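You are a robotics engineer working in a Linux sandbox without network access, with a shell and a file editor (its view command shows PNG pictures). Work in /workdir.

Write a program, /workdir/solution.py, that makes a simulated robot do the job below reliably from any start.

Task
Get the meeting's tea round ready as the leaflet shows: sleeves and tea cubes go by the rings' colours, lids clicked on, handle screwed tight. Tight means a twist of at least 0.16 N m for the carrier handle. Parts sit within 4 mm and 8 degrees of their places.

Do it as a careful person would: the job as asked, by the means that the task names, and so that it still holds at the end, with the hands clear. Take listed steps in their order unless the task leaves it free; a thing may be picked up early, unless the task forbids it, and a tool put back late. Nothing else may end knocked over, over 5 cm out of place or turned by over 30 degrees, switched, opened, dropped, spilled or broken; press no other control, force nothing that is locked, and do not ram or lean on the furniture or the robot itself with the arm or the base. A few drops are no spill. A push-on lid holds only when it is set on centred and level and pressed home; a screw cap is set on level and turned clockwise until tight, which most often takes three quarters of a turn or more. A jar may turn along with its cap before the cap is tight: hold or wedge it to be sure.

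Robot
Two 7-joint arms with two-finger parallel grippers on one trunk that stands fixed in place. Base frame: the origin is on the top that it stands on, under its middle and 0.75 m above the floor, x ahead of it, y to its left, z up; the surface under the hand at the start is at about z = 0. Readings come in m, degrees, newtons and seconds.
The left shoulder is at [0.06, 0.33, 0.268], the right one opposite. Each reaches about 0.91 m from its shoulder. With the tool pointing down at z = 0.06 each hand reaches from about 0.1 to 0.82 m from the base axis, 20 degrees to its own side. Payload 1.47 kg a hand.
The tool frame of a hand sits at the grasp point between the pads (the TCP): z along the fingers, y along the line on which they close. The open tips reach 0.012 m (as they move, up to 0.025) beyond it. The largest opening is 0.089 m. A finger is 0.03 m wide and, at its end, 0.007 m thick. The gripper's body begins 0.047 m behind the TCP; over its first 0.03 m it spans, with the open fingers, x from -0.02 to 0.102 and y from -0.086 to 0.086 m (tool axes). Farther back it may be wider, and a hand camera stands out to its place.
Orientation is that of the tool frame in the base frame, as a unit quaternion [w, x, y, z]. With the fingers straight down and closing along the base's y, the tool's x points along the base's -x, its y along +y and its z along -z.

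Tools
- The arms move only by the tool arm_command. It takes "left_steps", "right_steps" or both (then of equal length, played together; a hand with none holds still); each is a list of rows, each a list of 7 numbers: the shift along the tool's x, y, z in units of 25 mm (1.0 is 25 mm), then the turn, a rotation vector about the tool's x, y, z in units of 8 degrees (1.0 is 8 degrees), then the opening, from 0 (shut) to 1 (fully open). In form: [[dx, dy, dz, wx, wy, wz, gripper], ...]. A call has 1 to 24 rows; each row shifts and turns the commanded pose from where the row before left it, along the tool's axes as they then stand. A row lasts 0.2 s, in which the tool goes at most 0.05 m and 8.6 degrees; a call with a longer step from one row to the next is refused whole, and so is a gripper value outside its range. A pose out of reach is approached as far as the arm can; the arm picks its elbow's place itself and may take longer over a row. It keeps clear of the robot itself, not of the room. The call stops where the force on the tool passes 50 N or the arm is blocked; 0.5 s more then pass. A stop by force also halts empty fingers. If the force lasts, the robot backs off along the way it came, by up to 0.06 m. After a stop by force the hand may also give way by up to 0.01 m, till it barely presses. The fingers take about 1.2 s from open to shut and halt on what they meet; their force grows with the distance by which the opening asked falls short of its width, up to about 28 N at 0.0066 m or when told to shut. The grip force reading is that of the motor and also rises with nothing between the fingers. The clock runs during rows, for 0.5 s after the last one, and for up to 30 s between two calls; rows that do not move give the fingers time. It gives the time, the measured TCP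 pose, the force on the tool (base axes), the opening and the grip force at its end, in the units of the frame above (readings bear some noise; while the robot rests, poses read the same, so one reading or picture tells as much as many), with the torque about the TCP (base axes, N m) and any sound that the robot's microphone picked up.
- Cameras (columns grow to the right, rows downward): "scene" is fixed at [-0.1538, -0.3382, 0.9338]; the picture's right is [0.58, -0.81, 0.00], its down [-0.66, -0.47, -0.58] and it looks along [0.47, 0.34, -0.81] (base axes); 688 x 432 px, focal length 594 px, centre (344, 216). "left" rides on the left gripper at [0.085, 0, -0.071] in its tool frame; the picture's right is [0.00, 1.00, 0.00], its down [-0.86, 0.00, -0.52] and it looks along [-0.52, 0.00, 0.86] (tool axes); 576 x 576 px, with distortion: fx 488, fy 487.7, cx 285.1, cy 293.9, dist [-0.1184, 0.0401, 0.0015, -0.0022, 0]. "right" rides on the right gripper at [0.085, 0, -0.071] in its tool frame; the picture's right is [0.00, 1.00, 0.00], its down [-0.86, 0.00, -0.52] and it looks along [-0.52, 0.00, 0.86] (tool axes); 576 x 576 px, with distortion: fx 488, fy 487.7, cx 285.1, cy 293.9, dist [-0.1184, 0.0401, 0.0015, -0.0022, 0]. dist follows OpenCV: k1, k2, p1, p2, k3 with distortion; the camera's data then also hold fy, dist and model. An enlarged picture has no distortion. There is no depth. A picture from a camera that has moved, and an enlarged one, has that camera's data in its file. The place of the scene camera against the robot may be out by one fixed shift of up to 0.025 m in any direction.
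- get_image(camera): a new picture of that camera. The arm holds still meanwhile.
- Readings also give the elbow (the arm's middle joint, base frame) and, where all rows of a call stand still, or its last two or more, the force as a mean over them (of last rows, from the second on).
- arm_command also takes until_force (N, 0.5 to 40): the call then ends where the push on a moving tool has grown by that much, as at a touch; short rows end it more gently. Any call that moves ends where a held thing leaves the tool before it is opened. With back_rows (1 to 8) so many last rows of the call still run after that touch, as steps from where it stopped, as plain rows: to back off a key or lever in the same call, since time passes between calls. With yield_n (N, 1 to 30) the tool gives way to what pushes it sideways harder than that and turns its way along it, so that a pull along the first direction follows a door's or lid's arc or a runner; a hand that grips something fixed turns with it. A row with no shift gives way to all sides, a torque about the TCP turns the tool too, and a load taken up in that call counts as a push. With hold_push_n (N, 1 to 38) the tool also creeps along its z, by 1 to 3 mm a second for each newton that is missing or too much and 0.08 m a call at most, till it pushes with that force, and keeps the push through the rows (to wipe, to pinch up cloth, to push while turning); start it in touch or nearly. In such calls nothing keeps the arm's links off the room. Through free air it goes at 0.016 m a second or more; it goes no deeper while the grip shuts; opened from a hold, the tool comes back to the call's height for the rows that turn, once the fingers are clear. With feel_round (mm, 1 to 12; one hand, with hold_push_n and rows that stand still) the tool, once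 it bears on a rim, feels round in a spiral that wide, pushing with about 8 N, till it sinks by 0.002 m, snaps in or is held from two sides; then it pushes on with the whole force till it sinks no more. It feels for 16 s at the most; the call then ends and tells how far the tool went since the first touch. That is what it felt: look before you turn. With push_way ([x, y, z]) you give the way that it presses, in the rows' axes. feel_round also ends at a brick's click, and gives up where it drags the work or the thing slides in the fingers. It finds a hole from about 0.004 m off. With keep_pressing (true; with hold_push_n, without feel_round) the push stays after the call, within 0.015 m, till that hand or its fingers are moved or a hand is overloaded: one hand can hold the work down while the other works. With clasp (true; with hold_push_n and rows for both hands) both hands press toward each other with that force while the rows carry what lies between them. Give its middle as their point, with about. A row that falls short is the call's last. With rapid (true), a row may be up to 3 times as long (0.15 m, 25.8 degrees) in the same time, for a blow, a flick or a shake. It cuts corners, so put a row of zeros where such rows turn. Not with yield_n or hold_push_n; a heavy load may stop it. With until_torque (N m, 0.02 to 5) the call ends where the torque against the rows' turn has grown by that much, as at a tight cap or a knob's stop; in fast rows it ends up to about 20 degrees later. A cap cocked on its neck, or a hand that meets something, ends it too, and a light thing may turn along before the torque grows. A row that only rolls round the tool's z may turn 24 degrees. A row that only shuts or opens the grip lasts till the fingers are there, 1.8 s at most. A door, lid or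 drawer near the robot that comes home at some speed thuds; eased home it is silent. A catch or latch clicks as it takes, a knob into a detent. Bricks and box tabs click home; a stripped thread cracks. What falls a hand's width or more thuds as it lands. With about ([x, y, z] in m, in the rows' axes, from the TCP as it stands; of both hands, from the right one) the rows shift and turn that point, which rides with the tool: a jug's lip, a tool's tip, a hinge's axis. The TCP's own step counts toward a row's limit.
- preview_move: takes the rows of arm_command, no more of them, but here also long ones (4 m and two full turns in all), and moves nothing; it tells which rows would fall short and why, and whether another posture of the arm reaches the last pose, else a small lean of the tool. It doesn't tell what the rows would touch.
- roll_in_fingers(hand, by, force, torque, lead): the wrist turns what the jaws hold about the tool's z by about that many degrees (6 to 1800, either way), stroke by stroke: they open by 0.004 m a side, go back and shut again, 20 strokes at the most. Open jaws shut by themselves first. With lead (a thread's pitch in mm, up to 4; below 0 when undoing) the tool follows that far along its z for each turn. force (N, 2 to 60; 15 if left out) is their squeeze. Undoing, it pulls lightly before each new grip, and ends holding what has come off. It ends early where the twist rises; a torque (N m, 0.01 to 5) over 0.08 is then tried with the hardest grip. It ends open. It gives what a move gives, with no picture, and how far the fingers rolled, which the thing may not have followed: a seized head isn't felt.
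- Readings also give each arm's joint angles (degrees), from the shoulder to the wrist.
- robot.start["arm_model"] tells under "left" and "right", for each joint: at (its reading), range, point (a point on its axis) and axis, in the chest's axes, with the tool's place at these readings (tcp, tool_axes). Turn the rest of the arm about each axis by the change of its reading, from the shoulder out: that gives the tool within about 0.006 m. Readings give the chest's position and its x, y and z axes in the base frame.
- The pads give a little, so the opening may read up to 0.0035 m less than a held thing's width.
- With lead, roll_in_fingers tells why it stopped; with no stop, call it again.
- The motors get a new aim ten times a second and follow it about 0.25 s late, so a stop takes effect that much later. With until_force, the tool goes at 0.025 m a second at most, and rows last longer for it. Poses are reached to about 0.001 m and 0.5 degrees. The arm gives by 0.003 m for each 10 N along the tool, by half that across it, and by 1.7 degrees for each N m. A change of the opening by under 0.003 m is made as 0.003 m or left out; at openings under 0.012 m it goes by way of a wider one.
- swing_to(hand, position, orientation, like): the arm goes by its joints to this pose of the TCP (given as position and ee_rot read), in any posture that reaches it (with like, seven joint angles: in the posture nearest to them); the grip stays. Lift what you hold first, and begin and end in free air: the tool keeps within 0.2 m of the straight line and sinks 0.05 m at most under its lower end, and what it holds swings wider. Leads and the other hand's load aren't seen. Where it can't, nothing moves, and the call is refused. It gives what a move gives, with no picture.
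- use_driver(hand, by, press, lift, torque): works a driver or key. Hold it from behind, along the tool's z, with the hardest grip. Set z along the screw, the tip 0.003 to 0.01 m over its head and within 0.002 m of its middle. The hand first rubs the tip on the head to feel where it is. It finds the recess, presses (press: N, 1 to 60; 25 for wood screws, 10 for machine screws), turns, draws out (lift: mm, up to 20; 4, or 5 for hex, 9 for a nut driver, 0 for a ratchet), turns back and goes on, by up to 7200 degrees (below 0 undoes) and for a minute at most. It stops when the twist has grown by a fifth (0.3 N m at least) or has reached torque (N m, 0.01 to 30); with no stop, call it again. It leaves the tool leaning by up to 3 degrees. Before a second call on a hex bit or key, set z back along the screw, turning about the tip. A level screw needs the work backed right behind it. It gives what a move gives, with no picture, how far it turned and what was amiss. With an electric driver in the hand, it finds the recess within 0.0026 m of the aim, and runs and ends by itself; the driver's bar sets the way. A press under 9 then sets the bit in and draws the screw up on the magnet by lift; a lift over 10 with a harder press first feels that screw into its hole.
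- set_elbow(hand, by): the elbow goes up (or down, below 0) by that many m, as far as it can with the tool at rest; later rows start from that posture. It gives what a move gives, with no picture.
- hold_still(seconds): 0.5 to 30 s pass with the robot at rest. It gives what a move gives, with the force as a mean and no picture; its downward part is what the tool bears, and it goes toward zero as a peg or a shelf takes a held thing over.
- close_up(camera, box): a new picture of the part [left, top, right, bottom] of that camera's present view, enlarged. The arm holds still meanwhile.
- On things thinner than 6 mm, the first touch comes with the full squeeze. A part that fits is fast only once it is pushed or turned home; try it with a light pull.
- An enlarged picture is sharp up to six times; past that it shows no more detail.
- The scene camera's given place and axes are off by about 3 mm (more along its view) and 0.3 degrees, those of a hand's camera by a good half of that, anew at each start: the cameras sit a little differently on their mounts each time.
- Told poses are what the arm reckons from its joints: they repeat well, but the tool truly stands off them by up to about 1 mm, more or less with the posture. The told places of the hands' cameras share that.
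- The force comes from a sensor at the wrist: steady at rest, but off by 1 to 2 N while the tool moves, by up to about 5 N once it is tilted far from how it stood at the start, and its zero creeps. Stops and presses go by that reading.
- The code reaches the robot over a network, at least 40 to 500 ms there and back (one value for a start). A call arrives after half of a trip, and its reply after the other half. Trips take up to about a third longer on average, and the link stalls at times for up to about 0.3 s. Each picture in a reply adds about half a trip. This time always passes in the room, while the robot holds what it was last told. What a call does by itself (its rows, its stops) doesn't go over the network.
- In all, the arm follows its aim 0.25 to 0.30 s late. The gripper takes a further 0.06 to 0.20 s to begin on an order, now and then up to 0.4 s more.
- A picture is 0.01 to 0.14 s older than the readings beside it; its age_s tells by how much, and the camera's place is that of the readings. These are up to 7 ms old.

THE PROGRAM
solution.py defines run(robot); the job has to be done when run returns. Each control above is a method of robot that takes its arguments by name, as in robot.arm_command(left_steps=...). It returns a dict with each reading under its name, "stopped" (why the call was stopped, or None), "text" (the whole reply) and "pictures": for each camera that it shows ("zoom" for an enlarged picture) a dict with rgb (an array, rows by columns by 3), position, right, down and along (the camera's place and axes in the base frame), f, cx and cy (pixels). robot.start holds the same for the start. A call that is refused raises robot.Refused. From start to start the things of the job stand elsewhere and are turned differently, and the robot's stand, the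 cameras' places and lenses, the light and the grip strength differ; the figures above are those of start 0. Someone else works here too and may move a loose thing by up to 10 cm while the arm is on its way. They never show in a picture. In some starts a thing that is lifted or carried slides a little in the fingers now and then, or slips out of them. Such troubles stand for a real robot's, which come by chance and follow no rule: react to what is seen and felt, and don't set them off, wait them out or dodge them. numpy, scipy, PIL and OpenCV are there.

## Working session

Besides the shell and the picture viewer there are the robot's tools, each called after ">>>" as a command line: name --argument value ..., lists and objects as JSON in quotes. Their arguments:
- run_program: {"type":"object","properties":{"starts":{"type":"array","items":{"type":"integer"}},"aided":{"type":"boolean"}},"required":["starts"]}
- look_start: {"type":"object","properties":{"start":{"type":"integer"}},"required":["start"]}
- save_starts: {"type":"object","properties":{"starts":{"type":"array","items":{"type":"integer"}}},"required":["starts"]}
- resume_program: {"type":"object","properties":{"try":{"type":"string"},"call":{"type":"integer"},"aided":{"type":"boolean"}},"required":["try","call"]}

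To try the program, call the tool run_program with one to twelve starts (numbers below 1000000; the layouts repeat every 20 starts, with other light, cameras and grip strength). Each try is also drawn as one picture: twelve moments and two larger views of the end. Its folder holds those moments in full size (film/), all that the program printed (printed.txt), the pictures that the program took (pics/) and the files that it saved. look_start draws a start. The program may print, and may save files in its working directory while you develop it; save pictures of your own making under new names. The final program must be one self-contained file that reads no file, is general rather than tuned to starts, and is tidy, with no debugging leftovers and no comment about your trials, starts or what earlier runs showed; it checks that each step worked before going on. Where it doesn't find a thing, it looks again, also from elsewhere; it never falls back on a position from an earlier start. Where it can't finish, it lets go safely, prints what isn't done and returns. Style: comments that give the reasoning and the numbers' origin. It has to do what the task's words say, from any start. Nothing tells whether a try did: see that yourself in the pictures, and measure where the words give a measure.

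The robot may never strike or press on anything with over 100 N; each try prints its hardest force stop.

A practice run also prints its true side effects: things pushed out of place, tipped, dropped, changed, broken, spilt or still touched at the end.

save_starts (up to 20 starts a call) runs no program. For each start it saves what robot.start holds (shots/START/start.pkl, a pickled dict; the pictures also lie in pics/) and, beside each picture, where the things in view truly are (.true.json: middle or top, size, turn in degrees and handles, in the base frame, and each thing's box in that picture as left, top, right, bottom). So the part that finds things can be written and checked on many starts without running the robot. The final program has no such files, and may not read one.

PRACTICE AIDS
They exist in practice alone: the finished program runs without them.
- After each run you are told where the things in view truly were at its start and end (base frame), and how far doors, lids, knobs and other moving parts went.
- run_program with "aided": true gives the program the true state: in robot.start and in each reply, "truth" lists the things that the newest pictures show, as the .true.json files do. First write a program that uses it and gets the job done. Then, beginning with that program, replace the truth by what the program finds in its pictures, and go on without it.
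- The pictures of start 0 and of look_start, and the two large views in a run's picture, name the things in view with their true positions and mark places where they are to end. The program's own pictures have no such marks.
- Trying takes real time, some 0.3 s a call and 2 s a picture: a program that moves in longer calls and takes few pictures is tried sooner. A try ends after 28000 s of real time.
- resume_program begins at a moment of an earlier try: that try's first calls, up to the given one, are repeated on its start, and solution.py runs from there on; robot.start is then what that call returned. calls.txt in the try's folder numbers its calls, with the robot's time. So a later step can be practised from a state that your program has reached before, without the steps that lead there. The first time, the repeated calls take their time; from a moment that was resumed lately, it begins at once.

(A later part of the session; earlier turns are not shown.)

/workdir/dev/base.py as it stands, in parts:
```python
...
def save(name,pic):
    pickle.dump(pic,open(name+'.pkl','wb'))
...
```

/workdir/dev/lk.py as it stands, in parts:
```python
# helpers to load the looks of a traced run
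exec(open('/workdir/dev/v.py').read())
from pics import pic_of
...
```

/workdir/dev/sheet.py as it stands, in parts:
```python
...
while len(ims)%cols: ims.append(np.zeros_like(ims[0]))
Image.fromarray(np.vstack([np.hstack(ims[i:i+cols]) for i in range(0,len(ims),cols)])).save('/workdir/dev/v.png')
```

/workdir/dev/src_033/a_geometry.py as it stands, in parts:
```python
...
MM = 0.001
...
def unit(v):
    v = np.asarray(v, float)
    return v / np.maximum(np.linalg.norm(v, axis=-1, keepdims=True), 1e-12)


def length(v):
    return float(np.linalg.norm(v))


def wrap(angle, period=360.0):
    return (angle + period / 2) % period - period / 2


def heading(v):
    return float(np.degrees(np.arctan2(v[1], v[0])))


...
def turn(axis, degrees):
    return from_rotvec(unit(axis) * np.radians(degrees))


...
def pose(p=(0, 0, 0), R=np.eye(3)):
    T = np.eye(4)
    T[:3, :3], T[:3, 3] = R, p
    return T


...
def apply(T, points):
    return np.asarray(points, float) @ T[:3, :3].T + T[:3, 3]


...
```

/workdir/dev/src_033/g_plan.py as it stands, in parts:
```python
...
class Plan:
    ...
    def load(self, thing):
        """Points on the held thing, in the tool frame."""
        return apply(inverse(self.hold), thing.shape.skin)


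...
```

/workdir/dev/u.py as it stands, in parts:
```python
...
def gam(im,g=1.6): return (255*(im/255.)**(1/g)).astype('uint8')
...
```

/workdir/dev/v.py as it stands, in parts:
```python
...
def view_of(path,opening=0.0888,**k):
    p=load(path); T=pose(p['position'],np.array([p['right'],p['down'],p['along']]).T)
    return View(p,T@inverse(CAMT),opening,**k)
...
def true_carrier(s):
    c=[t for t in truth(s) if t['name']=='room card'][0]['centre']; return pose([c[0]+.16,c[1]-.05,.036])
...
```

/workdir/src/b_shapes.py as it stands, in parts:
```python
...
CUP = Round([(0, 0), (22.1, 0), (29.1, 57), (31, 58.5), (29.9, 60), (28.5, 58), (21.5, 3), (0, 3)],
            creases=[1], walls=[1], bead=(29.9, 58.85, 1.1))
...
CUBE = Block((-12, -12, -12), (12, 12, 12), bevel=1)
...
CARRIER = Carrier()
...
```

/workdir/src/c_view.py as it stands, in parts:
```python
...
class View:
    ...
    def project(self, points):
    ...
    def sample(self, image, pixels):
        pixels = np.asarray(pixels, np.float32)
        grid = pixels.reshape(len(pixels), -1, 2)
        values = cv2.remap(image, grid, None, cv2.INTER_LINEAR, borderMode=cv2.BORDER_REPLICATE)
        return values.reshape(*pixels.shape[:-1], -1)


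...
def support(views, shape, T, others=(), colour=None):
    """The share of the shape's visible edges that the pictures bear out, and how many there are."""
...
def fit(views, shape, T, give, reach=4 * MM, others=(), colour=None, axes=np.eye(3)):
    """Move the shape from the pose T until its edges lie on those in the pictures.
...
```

```bash
cd /workdir; cp -r src dev/src_034; cp solution.py dev/solution_034.py; md5sum solution.py; df -h /workdir | tail -1; free -m
```

```text
168389799f03b9b0af475b01405b9003  solution.py
/dev/vda        252G  2.8G   79G   4% /
               total        used        free      shared  buff/cache   available
Mem:            3987         350        3499          13         367        3636
Swap:              0           0           0
```

>>> run_program --starts '[400,401,402,403,404,405,406]'

```text
start 400: the program ran to its end; ended at 1125 s after 599 calls; force stops 0; side effects: none; picture: runs/034_start400/film.png
truly, at the start (base frame, m): green cup sleeve middle [0.357, 0.21, 0.022], turned -90.0 degrees; small tea cup middle [0.452, 0.305, 0.038], turned -90.0 degrees; green tea cube middle [0.288, -0.171, 0.02], turned 131.0 degrees; red cup sleeve middle [0.452, -0.11, 0.022], turned -90.0 degrees; small tea cup middle [0.237, -0.317, 0.038], turned 61.0 degrees; red tea cube middle [0.21, 0.183, 0.02], turned -133.0 degrees; yellow cup sleeve middle [0.357, -0.11, 0.022], turned -90.0 degrees; small tea cup middle [0.357, 0.305, 0.038], turned -90.0 degrees; yellow tea cube middle [0.247, 0.338, 0.02], turned 25.0 degrees; blue cup sleeve middle [0.452, 0.21, 0.022], turned -90.0 degrees; small tea cup middle [0.439, -0.192, 0.038], turned 75.0 degrees; blue tea cube middle [0.229, -0.119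, 0.02], turned 124.0 degrees; room card middle [0.222, 0.1, 0.031], turned -90.0 degrees; cup lid middle [0.452, 0.4, 0.017], turned -90.0 degrees; cup lid middle [0.482, -0.305, 0.017], turned -180.0 degrees; cup lid middle [0.345, 0.388, 0.017], turned -179.0 degrees
truly, at the end (base frame, m): green cup sleeve middle [0.429, 0.101, 0.044], turned -91.0 degrees; small tea cup middle [0.428, 0.101, 0.044], turned -117.0 degrees; red cup sleeve middle [0.429, 0.006, 0.044], turned -72.0 degrees; small tea cup middle [0.333, 0.005, 0.044], turned 109.0 degrees; yellow cup sleeve middle [0.332, 0.1, 0.044], turned -44.0 degrees; small tea cup middle [0.332, 0.1, 0.044], turned -119.0 degrees; blue cup sleeve middle [0.333, 0.005, 0.044], turned -120.0 degrees; small tea cup middle [0.429, 0.006, 0.044], turned 92.0 degrees; room card middle [0.28, 0.052, 0.059], turned -89.0 degrees; cup lid middle [0.428, 0.101, 0.078], turned -90.0 degrees; cup lid middle [0.429, 0.006, 0.078], turned -89.0 degrees; cup lid middle [0.332, 0.1, 0.078], turned -91.0 degrees; cup lid middle [0.333, 0.005, 0.078], turned -89.0 degrees; carrier handle middle [0.38, 0.053, 0.1], turned -44.0 degrees; wireless charging pad middle [0.36, -0.575, 0.005], turned -90.0 degrees; mobile phone middle [0.35, -0.715, 0.004], turned -6.0 degrees
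The tea round is ready.

start 401: the program ran to its end; ended at 1036 s after 610 calls; force stops 0; side effects: none; picture: runs/034_start401/film.png
truly, at the start (base frame, m): green cup sleeve middle [0.357, 0.26, 0.022], turned -90.0 degrees; small tea cup middle [0.452, 0.355, 0.038], turned -90.0 degrees; green tea cube middle [0.265, -0.193, 0.02], turned -13.0 degrees; red cup sleeve middle [0.452, -0.06, 0.022], turned -90.0 degrees; small tea cup middle [0.501, -0.161, 0.038], turned -171.0 degrees; red tea cube middle [0.243, 0.244, 0.02], turned -178.0 degrees; yellow cup sleeve middle [0.357, -0.06, 0.022], turned -90.0 degrees; small tea cup middle [0.356, 0.364, 0.038], turned -90.0 degrees; yellow tea cube middle [0.271, 0.4, 0.02], turned -19.0 degrees; blue cup sleeve middle [0.452, 0.26, 0.022], turned -90.0 degrees; small tea cup middle [0.357, -0.155, 0.038], turned -90.0 degrees; blue tea cube middle [0.243, -0.016, 0.02], turned 75.0 degrees; room card middle [0.222, 0.15, 0.031], turned -90.0 degrees; cup lid middle [0.484, 0.454, 0.017], turned -21.0 degrees; cup lid middle [0.508, -0.254, 0.015], turned 107.0 degrees; cup lid middle [0.316, 0.481, 0.017], turned -23.0 degrees
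truly, at the end (base frame, m): green cup sleeve middle [0.431, 0.148, 0.044], turned -74.0 degrees; red cup sleeve middle [0.431, 0.053, 0.044], turned -73.0 degrees; yellow cup sleeve middle [0.335, 0.148, 0.044], turned -45.0 degrees; blue cup sleeve middle [0.335, 0.052, 0.044], turned -119.0 degrees; room card middle [0.283, 0.1, 0.059], turned -90.0 degrees; cup lid middle [0.431, 0.148, 0.078], turned -89.0 degrees; cup lid middle [0.431, 0.053, 0.078], turned -90.0 degrees; cup lid middle [0.335, 0.148, 0.078], turned -89.0 degrees; cup lid middle [0.335, 0.053, 0.078], turned -90.0 degrees; carrier handle middle [0.383, 0.1, 0.1], turned 26.0 degrees; wireless charging pad middle [0.36, -0.525, 0.005], turned -90.0 degrees; mobile phone middle [0.35, -0.665, 0.004], turned -6.0 degrees; charging pad cord middle [0.5, -0.607, 0.002]; tea towel middle [0.446, 0.815, 0.003], its own corners [[0.32, 0.915, 0.001], [0.319, 0.909, 0.003], [0.327, 0.91, 0.004], [0.33, 0.913, 0.007]], 26% lying open
The tea round is ready.

start 402: the program ran to its end; ended at 1183 s after 601 calls; force stops 0; side effects: none; picture: runs/034_start402/film.png
truly, at the start (base frame, m): green cup sleeve middle [0.357, 0.21, 0.022], turned -90.0 degrees; small tea cup middle [0.465, 0.364, 0.038], turned 93.0 degrees; green tea cube middle [0.26, -0.154, 0.02], turned -143.0 degrees; red cup sleeve middle [0.452, -0.11, 0.022], turned -90.0 degrees; small tea cup middle [0.364, -0.331, 0.038], turned 21.0 degrees; red tea cube middle [0.211, 0.199, 0.02], turned -124.0 degrees; yellow cup sleeve middle [0.357, -0.11, 0.022], turned -90.0 degrees; small tea cup middle [0.205, 0.385, 0.038], turned 52.0 degrees; yellow tea cube middle [0.194, 0.252, 0.02],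 turned -53.0 degrees; blue cup sleeve middle [0.452, 0.21, 0.022], turned -90.0 degrees; small tea cup middle [0.258, -0.325, 0.038], turned 84.0 degrees; blue tea cube middle [0.202, -0.098, 0.02], turned -46.0 degrees; room card middle [0.222, 0.1, 0.031], turned -90.0 degrees; cup lid middle [0.446, 0.461, 0.015], turned -106.0 degrees; cup lid middle [0.494, -0.335, 0.014], turned -175.0 degrees; cup lid middle [0.325, 0.456, 0.016], turned -69.0 degrees
truly, at the end (base frame, m): green cup sleeve middle [0.431, 0.098, 0.044], turned -60.0 degrees; small tea cup middle [0.431, 0.098, 0.044], turned 49.0 degrees; red cup sleeve middle [0.43, 0.003, 0.044], turned -90.0 degrees; small tea cup middle [0.43, 0.003, 0.044], turned 52.0 degrees; yellow cup sleeve middle [0.335, 0.099, 0.044], turned -61.0 degrees; small tea cup middle [0.335, 0.099, 0.044], turned -38.0 degrees; blue cup sleeve middle [0.334, 0.003, 0.044], turned -121.0 degrees; small tea cup middle [0.334, 0.004, 0.044], turned 130.0 degrees; room card middle [0.282, 0.052, 0.059], turned -90.0 degrees; cup lid middle [0.431, 0.098, 0.078], turned -90.0 degrees; cup lid middle [0.43, 0.003, 0.078], turned -90.0 degrees; cup lid middle [0.335, 0.099, 0.078], turned -91.0 degrees; cup lid middle [0.334, 0.004, 0.078], turned -93.0 degrees; carrier handle middle [0.382, 0.051, 0.1], turned 116.0 degrees; wireless charging pad middle [0.36, -0.575, 0.005], turned -90.0 degrees; mobile phone middle [0.35, -0.715, 0.004], turned -6.0 degrees
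The tea round is ready.

start 403: the program ran to its end; ended at 1225 s after 654 calls; force stops 0; side effects: none; picture: runs/034_start403/film.png
truly, at the start (base frame, m): green cup sleeve middle [0.338, 0.167, 0.022], turned 100.0 degrees; small tea cup middle [0.35, 0.304, 0.038], turned -94.0 degrees; green tea cube middle [0.193, -0.225, 0.02], turned 13.0 degrees; red cup sleeve middle [0.428, -0.152, 0.022], turned 147.0 degrees; small tea cup middle [0.452, -0.255, 0.038], turned -90.0 degrees; red tea cube middle [0.198, 0.149, 0.02], turned -96.0 degrees; yellow cup sleeve middle [0.316, -0.155, 0.022], turned 3.0 degrees; small tea cup middle [0.178, 0.231, 0.035], turned 169.0 degrees; yellow tea cube middle [0.257, 0.322, 0.02], turned 11.0 degrees; blue cup sleeve middle [0.452, 0.16, 0.022], turned -90.0 degrees; small tea cup middle [0.207, -0.326, 0.038], turned 30.0 degrees; blue tea cube middle [0.227, -0.14, 0.02], turned -88.0 degrees; room card middle [0.222, 0.05, 0.031], turned -90.0 degrees; cup lid middle [0.48, 0.407, 0.014], turned -139.0 degrees; cup lid middle [0.452, -0.35, 0.017], turned -90.0 degrees; cup lid middle [0.322, 0.402, 0.016], turned -72.0 degrees
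truly, at the end (base frame, m): green cup sleeve middle [0.429, 0.047, 0.044], turned 87.0 degrees; red cup sleeve middle [0.429, -0.049, 0.044], turned 144.0 degrees; yellow cup sleeve middle [0.333, 0.046, 0.044], turned 4.0 degrees; blue cup sleeve middle [0.334, -0.049, 0.044], turned -91.0 degrees; room card middle [0.281, -0.002, 0.059], turned -90.0 degrees; cup lid middle [0.429, 0.047, 0.078], turned -91.0 degrees; cup lid middle [0.43, -0.049, 0.078], turned -89.0 degrees; cup lid middle [0.333, 0.046, 0.078], turned -91.0 degrees; cup lid middle [0.334, -0.049, 0.078], turned -90.0 degrees; carrier handle middle [0.381, -0.001, 0.1], turned 83.0 degrees; wireless charging pad middle [0.36, -0.625, 0.005], turned -90.0 degrees; mobile phone middle [0.35, -0.765, 0.004], turned -6.0 degrees; tea towel middle [0.446, 0.715, 0.003], its own corners [[0.32, 0.815, 0.001], [0.319, 0.809, 0.003], [0.327, 0.81, 0.004], [0.33, 0.813, 0.007]], 26% lying open; charging pad cord middle [0.5, -0.707, 0.002]; charging pad plug middle [0.519, -0.729, 0.01], turned 163.0 degrees
The tea round is ready.

start 404: the program ran to its end; ended at 867 s after 553 calls; force stops 0; side effects: none; picture: runs/034_start404/film.png
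truly, at the start (base frame, m): green cup sleeve middle [0.357, 0.16, 0.022], turned -90.0 degrees; small tea cup middle [0.496, 0.254, 0.038], turned -1.0 degrees; green tea cube middle [0.272, -0.284, 0.02], turned 12.0 degrees; red cup sleeve middle [0.452, -0.16, 0.022], turned -90.0 degrees; small tea cup middle [0.468, -0.277, 0.038], turned -127.0 degrees; red tea cube middle [0.179, 0.131, 0.016], turned -16.0 degrees; yellow cup sleeve middle [0.357, -0.16, 0.022], turned -90.0 degrees; small tea cup middle [0.357, 0.255, 0.038], turned -90.0 degrees; yellow tea cube middle [0.206, 0.212, 0.02], turned 90.0 degrees; blue cup sleeve middle [0.452, 0.16, 0.022], turned -90.0 degrees; small tea cup middle [0.337, -0.284, 0.038], turned 92.0 degrees; blue tea cube middle [0.177, -0.131, 0.016], turned 160.0 degrees; room card middle [0.222, 0.05, 0.031], turned -90.0 degrees; cup lid middle [0.461, 0.394, 0.017], turned 127.0 degrees; cup lid middle [0.451, -0.381, 0.017], turned 151.0 degrees; cup lid middle [0.348, 0.393, 0.017], turned -43.0 degrees
truly, at the end (base frame, m): green cup sleeve middle [0.43, 0.049, 0.044], turned -106.0 degrees; small tea cup middle [0.43, 0.049, 0.044], turned -33.0 degrees; red cup sleeve middle [0.428, -0.047, 0.044], turned -122.0 degrees; yellow cup sleeve middle [0.334, 0.051, 0.044], turned -46.0 degrees; small tea cup middle [0.334, 0.051, 0.044], turned -123.0 degrees; blue cup sleeve middle [0.332, -0.045, 0.044], turned -124.0 degrees; room card middle [0.281, 0.005, 0.059], turned -92.0 degrees; cup lid middle [0.43, 0.049, 0.078], turned -93.0 degrees; cup lid middle [0.428, -0.047, 0.078], turned -94.0 degrees; cup lid middle [0.334, 0.051, 0.078], turned -93.0 degrees; cup lid middle [0.332, -0.044, 0.078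], turned -92.0 degrees; carrier handle middle [0.381, 0.002, 0.1], turned 111.0 degrees; wireless charging pad middle [0.36, -0.625, 0.005], turned -90.0 degrees; mobile phone middle [0.35, -0.765, 0.004], turned -6.0 degrees; tea towel middle [0.446, 0.715, 0.003], its own corners [[0.32, 0.815, 0.001], [0.319, 0.809, 0.003], [0.327, 0.81, 0.004], [0.33, 0.813, 0.007]], 26% lying open; charging pad cord middle [0.5, -0.707, 0.002]
The tea round is ready.

start 405: the program ran to its end; ended at 928 s after 558 calls; force stops 0; side effects: none; picture: runs/034_start405/film.png
truly, at the start (base frame, m): green cup sleeve middle [0.357, 0.21, 0.022], turned -90.0 degrees; small tea cup middle [0.452, 0.305, 0.038], turned -90.0 degrees; green tea cube middle [0.236, -0.273, 0.02], turned -139.0 degrees; red cup sleeve middle [0.434, -0.121, 0.022], turned 97.0 degrees; small tea cup middle [0.452, -0.205, 0.038], turned -90.0 degrees; red tea cube middle [0.203, 0.244, 0.02], turned -38.0 degrees; yellow cup sleeve middle [0.357, -0.11, 0.022], turned -90.0 degrees; small tea cup middle [0.342, 0.303, 0.038], turned 79.0 degrees; yellow tea cube middle [0.231, 0.295, 0.02], turned -94.0 degrees; blue cup sleeve middle [0.452, 0.21, 0.022], turned -90.0 degrees; small tea cup middle [0.357, -0.205, 0.038], turned -90.0 degrees; blue tea cube middle [0.275, -0.073, 0.02], turned -87.0 degrees; room card middle [0.222, 0.1, 0.031], turned -90.0 degrees; cup lid middle [0.509, 0.406, 0.015], turned 95.0 degrees; cup lid middle [0.452, -0.3, 0.017], turned -90.0 degrees; cup lid middle [0.357, 0.4, 0.017], turned -90.0 degrees
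truly, at the end (base frame, m): green cup sleeve middle [0.431, 0.096, 0.044], turned -93.0 degrees; red cup sleeve middle [0.43, 0.001, 0.044], turned 112.0 degrees; small tea cup middle [0.43, 0.001, 0.044], turned -75.0 degrees; red tea cube middle [0.43, 0.001, 0.031], turned -91.0 degrees; yellow cup sleeve middle [0.335, 0.097, 0.044], turned -60.0 degrees; blue cup sleeve middle [0.333, 0.002, 0.044], turned -138.0 degrees; small tea cup middle [0.333, 0.003, 0.044], turned -60.0 degrees; blue tea cube middle [0.333, 0.002, 0.031], turned -91.0 degrees; room card middle [0.282, 0.05, 0.059], turned -91.0 degrees; cup lid middle [0.431, 0.096, 0.078], turned -88.0 degrees; cup lid middle [0.43, 0.001, 0.078], turned -91.0 degrees; cup lid middle [0.335, 0.097, 0.078], turned -89.0 degrees; cup lid middle [0.333, 0.003, 0.078], turned -91.0 degrees; carrier handle middle [0.382, 0.049, 0.1], turned -160.0 degrees; wireless charging pad middle [0.36, -0.575, 0.005], turned -90.0 degrees; mobile phone middle [0.35, -0.715, 0.004], turned -6.0 degrees
The tea round is ready.

start 406: the program ran to its end; ended at 906 s after 550 calls; force stops 0; side effects: none; picture: runs/034_start406/film.png
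truly, at the start (base frame, m): green cup sleeve middle [0.287, 0.166, 0.022], turned -74.0 degrees; small tea cup middle [0.427, 0.27, 0.038], turned -162.0 degrees; green tea cube middle [0.149, -0.188, 0.02], turned -96.0 degrees; red cup sleeve middle [0.393, -0.161, 0.022], turned 28.0 degrees; small tea cup middle [0.402, -0.255, 0.038], turned -90.0 degrees; red tea cube middle [0.143, 0.184, 0.02], turned -106.0 degrees; yellow cup sleeve middle [0.307, -0.16, 0.022], turned -90.0 degrees; small tea cup middle [0.194, 0.335, 0.038], turned 22.0 degrees; yellow tea cube middle [0.163, 0.254, 0.02], turned -135.0 degrees; blue cup sleeve middle [0.402, 0.16, 0.022], turned -90.0 degrees; small tea cup middle [0.202, -0.332, 0.038], turned -95.0 degrees; blue tea cube middle [0.166, -0.146, 0.02], turned 139.0 degrees; room card middle [0.172, 0.05, 0.031], turned -90.0 degrees; cup lid middle [0.403, 0.376, 0.017], turned -179.0 degrees; cup lid middle [0.389, -0.389, 0.017], turned -15.0 degrees; cup lid middle [0.31, 0.274, 0.017], turned 149.0 degrees
truly, at the end (base frame, m): green cup sleeve middle [0.38, 0.047, 0.044], turned -88.0 degrees; red cup sleeve middle [0.381, -0.048, 0.044], turned 14.0 degrees; small tea cup middle [0.381, -0.048, 0.044], turned -59.0 degrees; red tea cube middle [0.381, -0.049, 0.031], turned -179.0 degrees; yellow cup sleeve middle [0.285, 0.047, 0.044], turned -91.0 degrees; blue cup sleeve middle [0.285, -0.048, 0.044], turned -93.0 degrees; small tea cup middle [0.285, -0.048, 0.044], turned -94.0 degrees; blue tea cube middle [0.284, -0.047, 0.031], turned 179.0 degrees; room card middle [0.233, 0.0, 0.059], turned -90.0 degrees; cup lid middle [0.381, 0.047, 0.078], turned -90.0 degrees; cup lid middle [0.381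, -0.048, 0.078], turned -91.0 degrees; cup lid middle [0.285, 0.047, 0.078], turned -92.0 degrees; cup lid middle [0.285, -0.048, 0.078], turned -90.0 degrees; carrier handle middle [0.333, -0.001, 0.1], turned -98.0 degrees; wireless charging pad middle [0.31, -0.625, 0.005], turned -90.0 degrees; mobile phone middle [0.3, -0.765, 0.004], turned -6.0 degrees
The tea round is ready.
```

```bash
cd /workdir; ls runs/034_start400 runs/034_start400/film | head -40; ls runs/034_start400/pics | wc -l; ls runs/034_start400/pics | tail -6; tail -32 runs/034_start400/calls.txt | cut -c1-220
```

```text
runs/034_start400:
calls.txt
film
film.png
pics
printed.txt
solution.py

runs/034_start400/film:
00_0s.png
01_38s.png
02_66s.png
03_139s.png
04_210s.png
05_291s.png
06_360s.png
07_498s.png
08_681s.png
09_886s.png
10_983s.png
11_1125s.png
218
621_left.json
621_left.png
627_left.json
627_left.png
650_left.json
650_left.png
568 960.9 s get_image
569 964.9 s arm_command
570 966.2 s hold_still
571 966.5 s get_image
572 968.6 s arm_command
573 970.0 s arm_command
574 973.3 s arm_command
575 975.3 s arm_command
576 976.6 s hold_still
577 976.9 s get_image
578 978.9 s arm_command
579 982.8 s arm_command
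580 984.0 s arm_command
581 1005.1 s roll_in_fingers
582 1035.5 s roll_in_fingers
583 1066.0 s roll_in_fingers
584 1069.4 s arm_command
585 1070.8 s arm_command
586 1073.3 s arm_command
587 1074.6 s arm_command
588 1076.6 s arm_command
589 1085.2 s roll_in_fingers
590 1107.5 s roll_in_fingers
591 1109.2 s arm_command
592 1110.8 s arm_command
593 1113.6 s swing_to
594 1114.8 s arm_command
595 1116.3 s arm_command
596 1117.6 s hold_still
597 1117.9 s get_image
598 1119.6 s arm_command
599 1124.5 s swing_to
```

View /workdir/runs/034_start400/film.png

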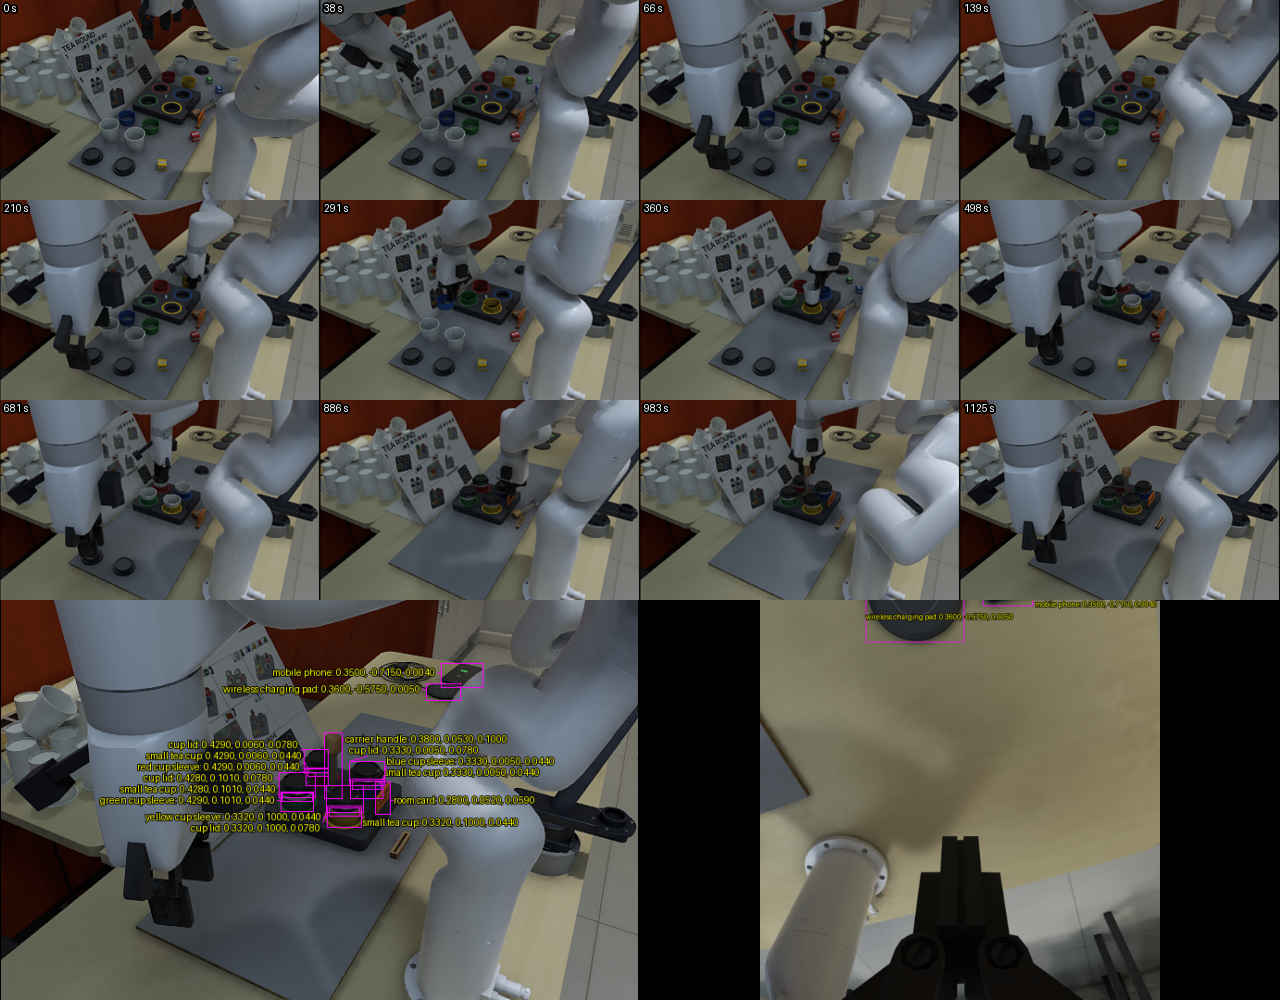

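```bash
cd /workdir; cat runs/034_start400/pics/621_left.json | head -c 900; echo; cat dev/pics.py; sed -n 1,30p dev/v.py
```

```text
{"position": [0.353, 0.2853, 0.2047], "right": [-0.3147, -0.9492, -0.0024], "down": [-0.8123, 0.2681, 0.518], "along": [-0.491, 0.165, -0.8553], "f": 488.0, "cx": 285.1, "cy": 293.9, "fy": 487.7, "dist": [-0.1184, 0.0401, 0.0015, -0.0022, 0], "model": "radial", "age_s": 0.129}
import glob,re,os
def pic_of(run,call):
    """file of the picture that call number `call` took"""
    run=glob.glob(f'/workdir/runs/{run}')[0]
    calls=[int(l.split()[0]) for l in open(run+'/calls.txt') if 'get_image' in l or 'close_up' in l]
    files=sorted((f for f in glob.glob(run+'/pics/*.png') if not os.path.basename(f).startswith('000_')),key=lambda f:int(os.path.basename(f).split('_')[0]))
    return files[calls.index(call)-len(calls)]
if __name__=='__main__':
    import sys
    print(' '.join(pic_of(sys.argv[1],int(c)) for c in sys.argv[2:]))
import sys,glob,pickle,json,time
import numpy as np,cv2
from PIL import Image
np.set_printoptions(precision=4,suppress=True,linewidth=170)
exec(''.join(open(f).read() for f in sorted(glob.glob('/workdir/src/[a-z]_*.py'))))
sys.path.insert(0,'/workdir/dev')
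from u import load,show,gam
def toolpose(st,h):
    q=st[h+'_ee_rot']; return pose(st[h+'_position'],Rotation.from_quat([*q[1:],q[0]]).as_matrix())
CAMT=pose([0.085,0,-0.071],np.array([[0,1,0],[-0.856,0,-0.517],[-0.517,0,0.856]]).T)
def view_of(path,opening=0.0888,**k):
    p=load(path); T=pose(p['position'],np.array([p['right'],p['down'],p['along']]).T)
    return View(p,T@inverse(CAMT),opening,**k)
def truth(s): return json.load(open(f'/workdir/shots/{s%20}/pics/000_scene.true.json'))['things']
def true_carrier(s):
    c=[t for t in truth(s) if t['name']=='room card'][0]['centre']; return pose([c[0]+.16,c[1]-.05,.036])
SURV=[7,2,3,4,5,9,10,11,14,15,16,17,19]
def survey(s):
    log=pickle.load(open(glob.glob(f'/workdir/runs/00[78]_start{s}/views.pkl')[0],'rb'))
    V=[View(p,toolpose(st,h),st[h+'_width']) for h,p,st in log]
    return {'left':(V[:4],V[4:8]),'right':(V[8:12],V[12:])}
def draw(view,items,scale=1,g=1.5,others=(),crop=None):
    im=cv2.resize(gam(np.clip(view.raw,0,255),g),None,fx=scale,fy=scale,interpolation=cv2.INTER_CUBIC)
    for it in items:
        shape,T=it[:2]
        P=apply(T,shape.edges(apply(inverse(T),view.eye))[0]); P=P[view.sees(P,others)]
        for u in (view.project(P)+.5)*scale-.5: cv2.circle(im,(int(round(u[0]*16)),int(round(u[1]*16))),14,it[2] if len(it)>2 else (255,0,255),-1,cv2.LINE_AA,4)
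    if crop is not None:
        c=view.project(crop[0]); r=crop[1]/view.pixel_size(crop[0])*scale
        im=cv2.getRectSubPix(im,(int(2*r),int(2*r)),tuple(map(float,c*scale)))
```

```bash
cd /workdir; cat > dev/chk.py <<'EOF'
"""dev/chk.py RUN : the last look into each cup before the lids; cube measured against cup and carrier"""
exec(open('/workdir/dev/v.py').read())
import os
rows=[]
for run in sorted(glob.glob(f'/workdir/runs/{sys.argv[1]}_start*')):
    s=int(run.split('start')[-1]); C=true_carrier(s)
    files=sorted(glob.glob(run+'/pics/*.json'),key=lambda f:int(os.path.basename(f).split('_')[0]))
    last={}
    for f in files:
        j=json.load(open(f))
        if abs(j['position'][2]-0.212)>0.002 or 'scene' in f: continue
        x=-unit(np.array(j['along'])*(1,1,0)); aim=np.array(j['position'])-0.04*x
        for k,w in enumerate(CARRIER.WELLS):
            if length((apply(C,w)-aim)[:2])<0.012 and abs(j['along'][2]+0.856)<0.01: last[k]=(f[:-5]+'.png',aim)
    tiles=[];txt=[]
    for k,col in ((3,'green'),(2,'red'),(1,'yellow'),(0,'blue')):
        if k not in last: tiles.append(np.zeros((230,230,3),np.uint8)); txt.append(f'{col}: no picture'); continue
        f,aim=last[k]; v=view_of(f,opening=0.0)
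        cup=fit([v],CUP,pose([*aim[:2],0.014]),(5,5,3,.3,.3,1),4*MM)
        oth=[(CUP,cup)]
        best=max(((support([v],CUBE,T,oth,col)[0],T) for T in (fit([v],CUBE,pose(cup[:3,3]+0.017*Z,turn(Z,a)),(5,5,1,1,1,20),4*MM,oth,col) for a in (0,-15,15,45))),key=lambda f:f[0])
        T=best[1]; off=(T[:3,3]-cup[:3,3])/MM
        txt.append(f'{col}: {np.hypot(*off[:2]):.1f}mm {wrap(heading(T[:3,0]),90):+.0f}deg z{off[2]:.0f} fit{best[0]:.2f}')
        # the picture laid flat in base axes (x up, y left) at the cube's top, with the ideal square
        g=np.linspace(0.04,-0.04,230); P=np.stack(np.meshgrid(g,g,indexing='ij'),-1); P=np.dstack([P+cup[:2,3],np.full((230,230),cup[2,3]+0.029)])
        im=gam(np.clip(v.sample(v.raw,v.project(P.reshape(-1,3)).reshape(230,230,2)),0,255),1.6).astype(np.uint8).copy()
        h=int(round(12/80*230)); cv2.rectangle(im,(115-h,115-h),(115+h,115+h),(255,0,255),1)
        cv2.putText(im,f'{s} {col}',(3,14),0,.5,(255,255,255),1); tiles.append(im)
    print(s,' | '.join(txt)); rows.append(np.vstack(tiles))
Image.fromarray(np.hstack(rows)).save('/workdir/dev/v.png')
EOF
python3 dev/chk.py 034; for r in runs/034_*; do echo $r $(grep -c roll_in $r/calls.txt) $(grep roll_in $r/calls.txt | awk '{printf "%s ", $2}'); done
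```

```text
400 green: 1.7mm -0deg z17 fit0.99 | red: 0.9mm +0deg z17 fit1.00 | yellow: 0.6mm +0deg z17 fit1.00 | blue: 0.8mm +0deg z17 fit1.00
401 green: 0.7mm +1deg z17 fit1.00 | red: 1.1mm -0deg z17 fit1.00 | yellow: 1.1mm -0deg z17 fit1.00 | blue: 0.0mm +0deg z17 fit1.00
402 green: 1.0mm +1deg z17 fit0.99 | red: 2.5mm -0deg z18 fit0.85 | yellow: 1.1mm -0deg z17 fit1.00 | blue: 0.9mm +0deg z17 fit1.00
403 green: 0.4mm -0deg z17 fit1.00 | red: 0.5mm -0deg z17 fit1.00 | yellow: 0.7mm +3deg z17 fit0.96 | blue: 1.3mm -1deg z17 fit1.00
404 green: 0.9mm -1deg z17 fit0.97 | red: 0.9mm -3deg z17 fit1.00 | yellow: 1.3mm +0deg z17 fit1.00 | blue: 0.6mm +0deg z17 fit0.96
405 green: 0.8mm +1deg z17 fit0.97 | red: 0.6mm +0deg z17 fit1.00 | yellow: no picture | blue: 1.1mm +0deg z17 fit1.00
406 green: 0.5mm -2deg z17 fit0.99 | red: 2.3mm +2deg z16 fit1.00 | yellow: 0.2mm +1deg z17 fit1.00 | blue: 1.6mm +0deg z16 fit0.99
runs/034_start400 5 1005.1 1035.5 1066.0 1085.2 1107.5
runs/034_start401 5 916.8 949.3 972.1 1007.4 1022.9
runs/034_start402 5 1057.0 1090.5 1113.9 1142.7 1166.2
runs/034_start403 5 1107.8 1139.3 1171.9 1192.5 1207.8
runs/034_start404 5 749.6 782.8 812.7 830.8 853.9
runs/034_start405 5 808.6 839.9 872.7 890.7 914.5
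runs/034_start406 5 773.9 805.7 828.1 861.1 891.8
```

View /workdir/dev/v.png

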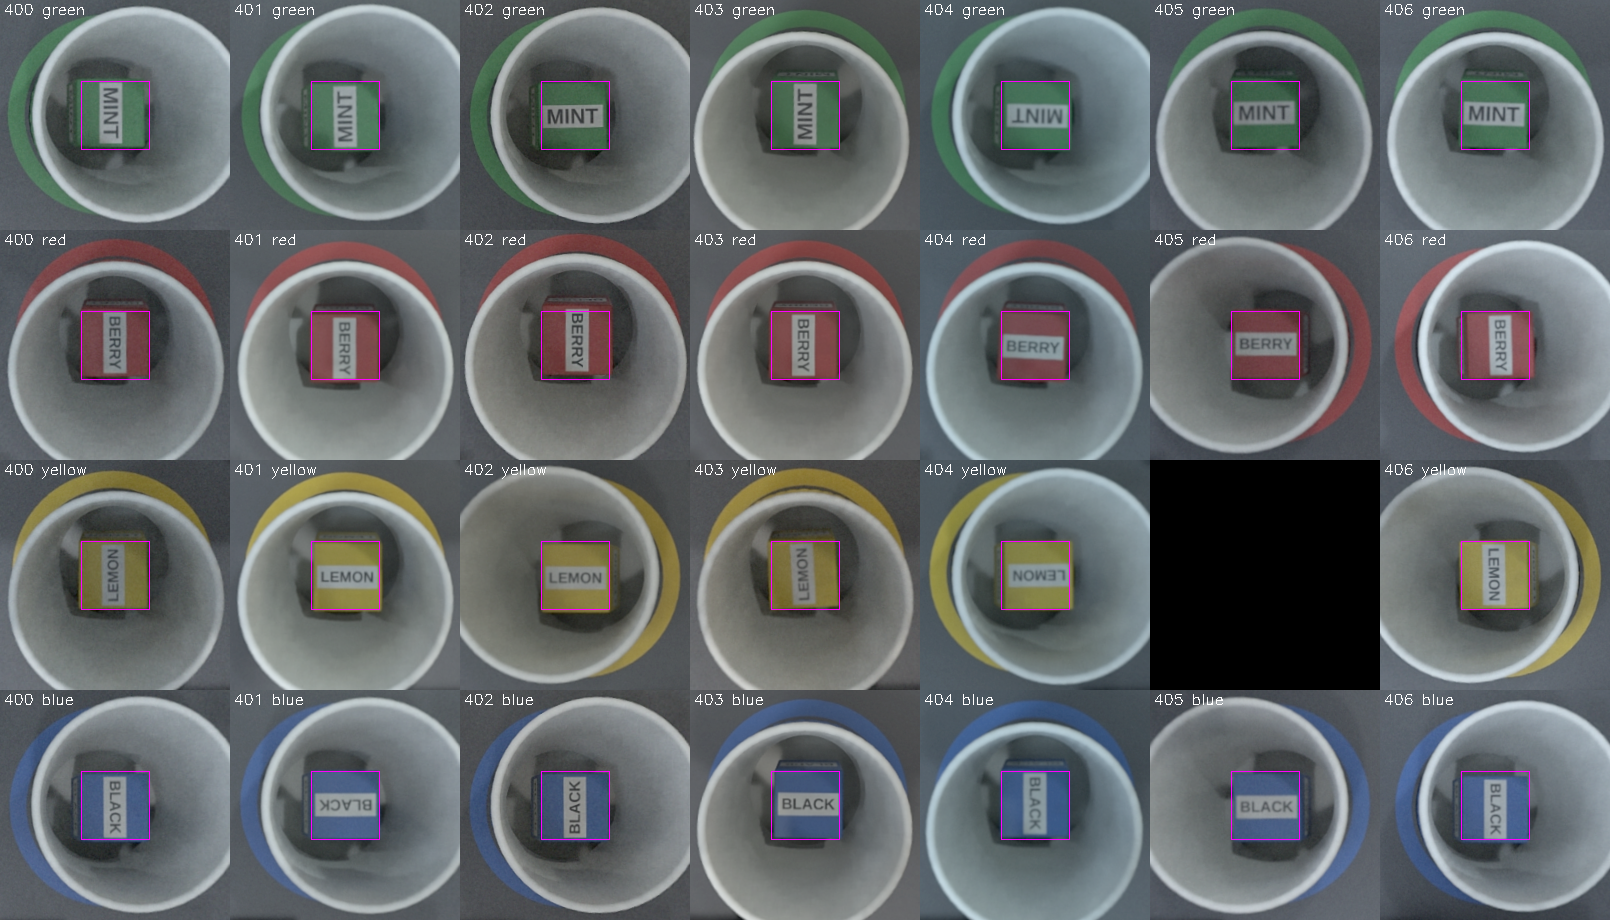

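```bash
cd /workdir; python3 - <<'EOF'
import glob,json,os,numpy as np
files=sorted(glob.glob('runs/034_start405/pics/*.json'),key=lambda f:int(os.path.basename(f).split('_')[0]))
for f in files[45:85]:
    j=json.load(open(f)); print(os.path.basename(f), j['position'], j['along'])
EOF
```

```text
233_right.json [0.5042, -0.125, 0.1506] [-0.361, -0.4032, -0.8409]
240_right.json [0.4584, 0.0918, 0.2116] [-0.239, -0.4809, -0.8436]
252_right.json [0.4452, 0.1055, 0.2335] [-0.2322, -0.4977, -0.8357]
256_right.json [0.4561, -0.2274, 0.2196] [-0.5355, -0.0344, -0.8438]
259_right.json [0.4518, -0.216, 0.1508] [-0.5363, -0.0297, -0.8435]
265_right.json [0.4229, 0.0395, 0.2102] [-0.4493, -0.2979, -0.8423]
276_right.json [0.4352, 0.0274, 0.2344] [-0.4617, -0.2844, -0.8402]
284_left.json [0.293, -0.3369, 0.1894] [-0.3406, 0.3882, -0.8563]
287_left.json [0.2928, -0.3382, 0.1196] [-0.3408, 0.3882, -0.8562]
293_left.json [0.5158, 0.0972, 0.195] [-0.5215, -0.0033, -0.8532]
304_left.json [0.4706, 0.0969, 0.2105] [-0.5151, -0.0034, -0.8571]
308_left.json [0.2963, 0.1732, 0.1685] [-0.5394, 0.416, -0.7322]
312_left.json [0.283, 0.1799, 0.0994] [-0.5381, 0.422, -0.7297]
318_left.json [0.4309, -0.0993, 0.1759] [0.0001, 0.6831, -0.7304]
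329_left.json [0.4306, -0.0394, 0.2103] [0.0028, 0.5169, -0.8561]
333_left.json [0.3484, 0.2853, 0.1682] [-0.6785, 0.0521, -0.7327]
336_left.json [0.3326, 0.2873, 0.1002] [-0.6808, 0.0459, -0.7311]
342_left.json [0.4354, 0.0979, 0.1771] [-0.6818, -0.007, -0.7315]
353_left.json [0.3749, 0.0969, 0.2097] [-0.5131, -0.0012, -0.8583]
357_left.json [0.281, -0.1595, 0.1879] [-0.0236, 0.5179, -0.8551]
360_left.json [0.2805, -0.1586, 0.1192] [-0.0286, 0.5194, -0.8541]
367_left.json [0.3353, -0.0834, 0.1958] [-0.0, 0.5173, -0.8558]
377_left.json [0.3352, -0.0395, 0.2106] [-0.0047, 0.5177, -0.8556]
382_left.json [0.5325, 0.4544, 0.1911] [-0.1422, -0.3253, -0.9348]
385_left.json [0.5659, 0.4445, 0.1896] [-0.1423, -0.3253, -0.9349]
392_left.json [0.5457, 0.4892, 0.0978] [-0.283, -0.5147, -0.8093]
398_left.json [0.4061, 0.0135, 0.1823] [0.1467, 0.5044, -0.8509]
407_left.json [0.4073, 0.0141, 0.1682] [0.1341, 0.5088, -0.8503]
413_left.json [0.4072, 0.0138, 0.2384] [0.1318, 0.5098, -0.8501]
418_left.json [0.3986, 0.4733, 0.1784] [-0.2452, -0.4476, -0.86]
423_left.json [0.4419, 0.3928, 0.108] [-0.5152, 0.0361, -0.8564]
430_left.json [0.4197, 0.0939, 0.1843] [-0.5166, 0.0232, -0.8559]
438_left.json [0.4203, 0.092, 0.169] [-0.5251, 0.0405, -0.8501]
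445_left.json [0.4211, 0.0916, 0.2349] [-0.5242, 0.0373, -0.8509]
452_right.json [0.4937, -0.3752, 0.1789] [-0.2558, 0.4501, -0.8555]
455_right.json [0.4631, -0.3923, 0.1789] [-0.2516, 0.4531, -0.8552]
458_right.json [0.5237, -0.3583, 0.1783] [-0.2555, 0.4508, -0.8553]
464_right.json [0.536, -0.2811, 0.1087] [-0.5037, -0.121, -0.8553]
470_right.json [0.5124, 0.0226, 0.1851] [-0.4983, -0.1341, -0.8565]
479_right.json [0.5146, 0.0199, 0.1706] [-0.5051, -0.1143, -0.8555]
```

```bash
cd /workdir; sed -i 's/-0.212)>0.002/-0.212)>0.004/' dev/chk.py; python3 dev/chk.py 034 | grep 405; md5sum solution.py
```

```text
405 green: 0.8mm +1deg z17 fit0.97 | red: 0.6mm +0deg z17 fit1.00 | yellow: 0.6mm +2deg z17 fit0.98 | blue: 1.1mm +0deg z17 fit1.00
168389799f03b9b0af475b01405b9003  solution.py
```

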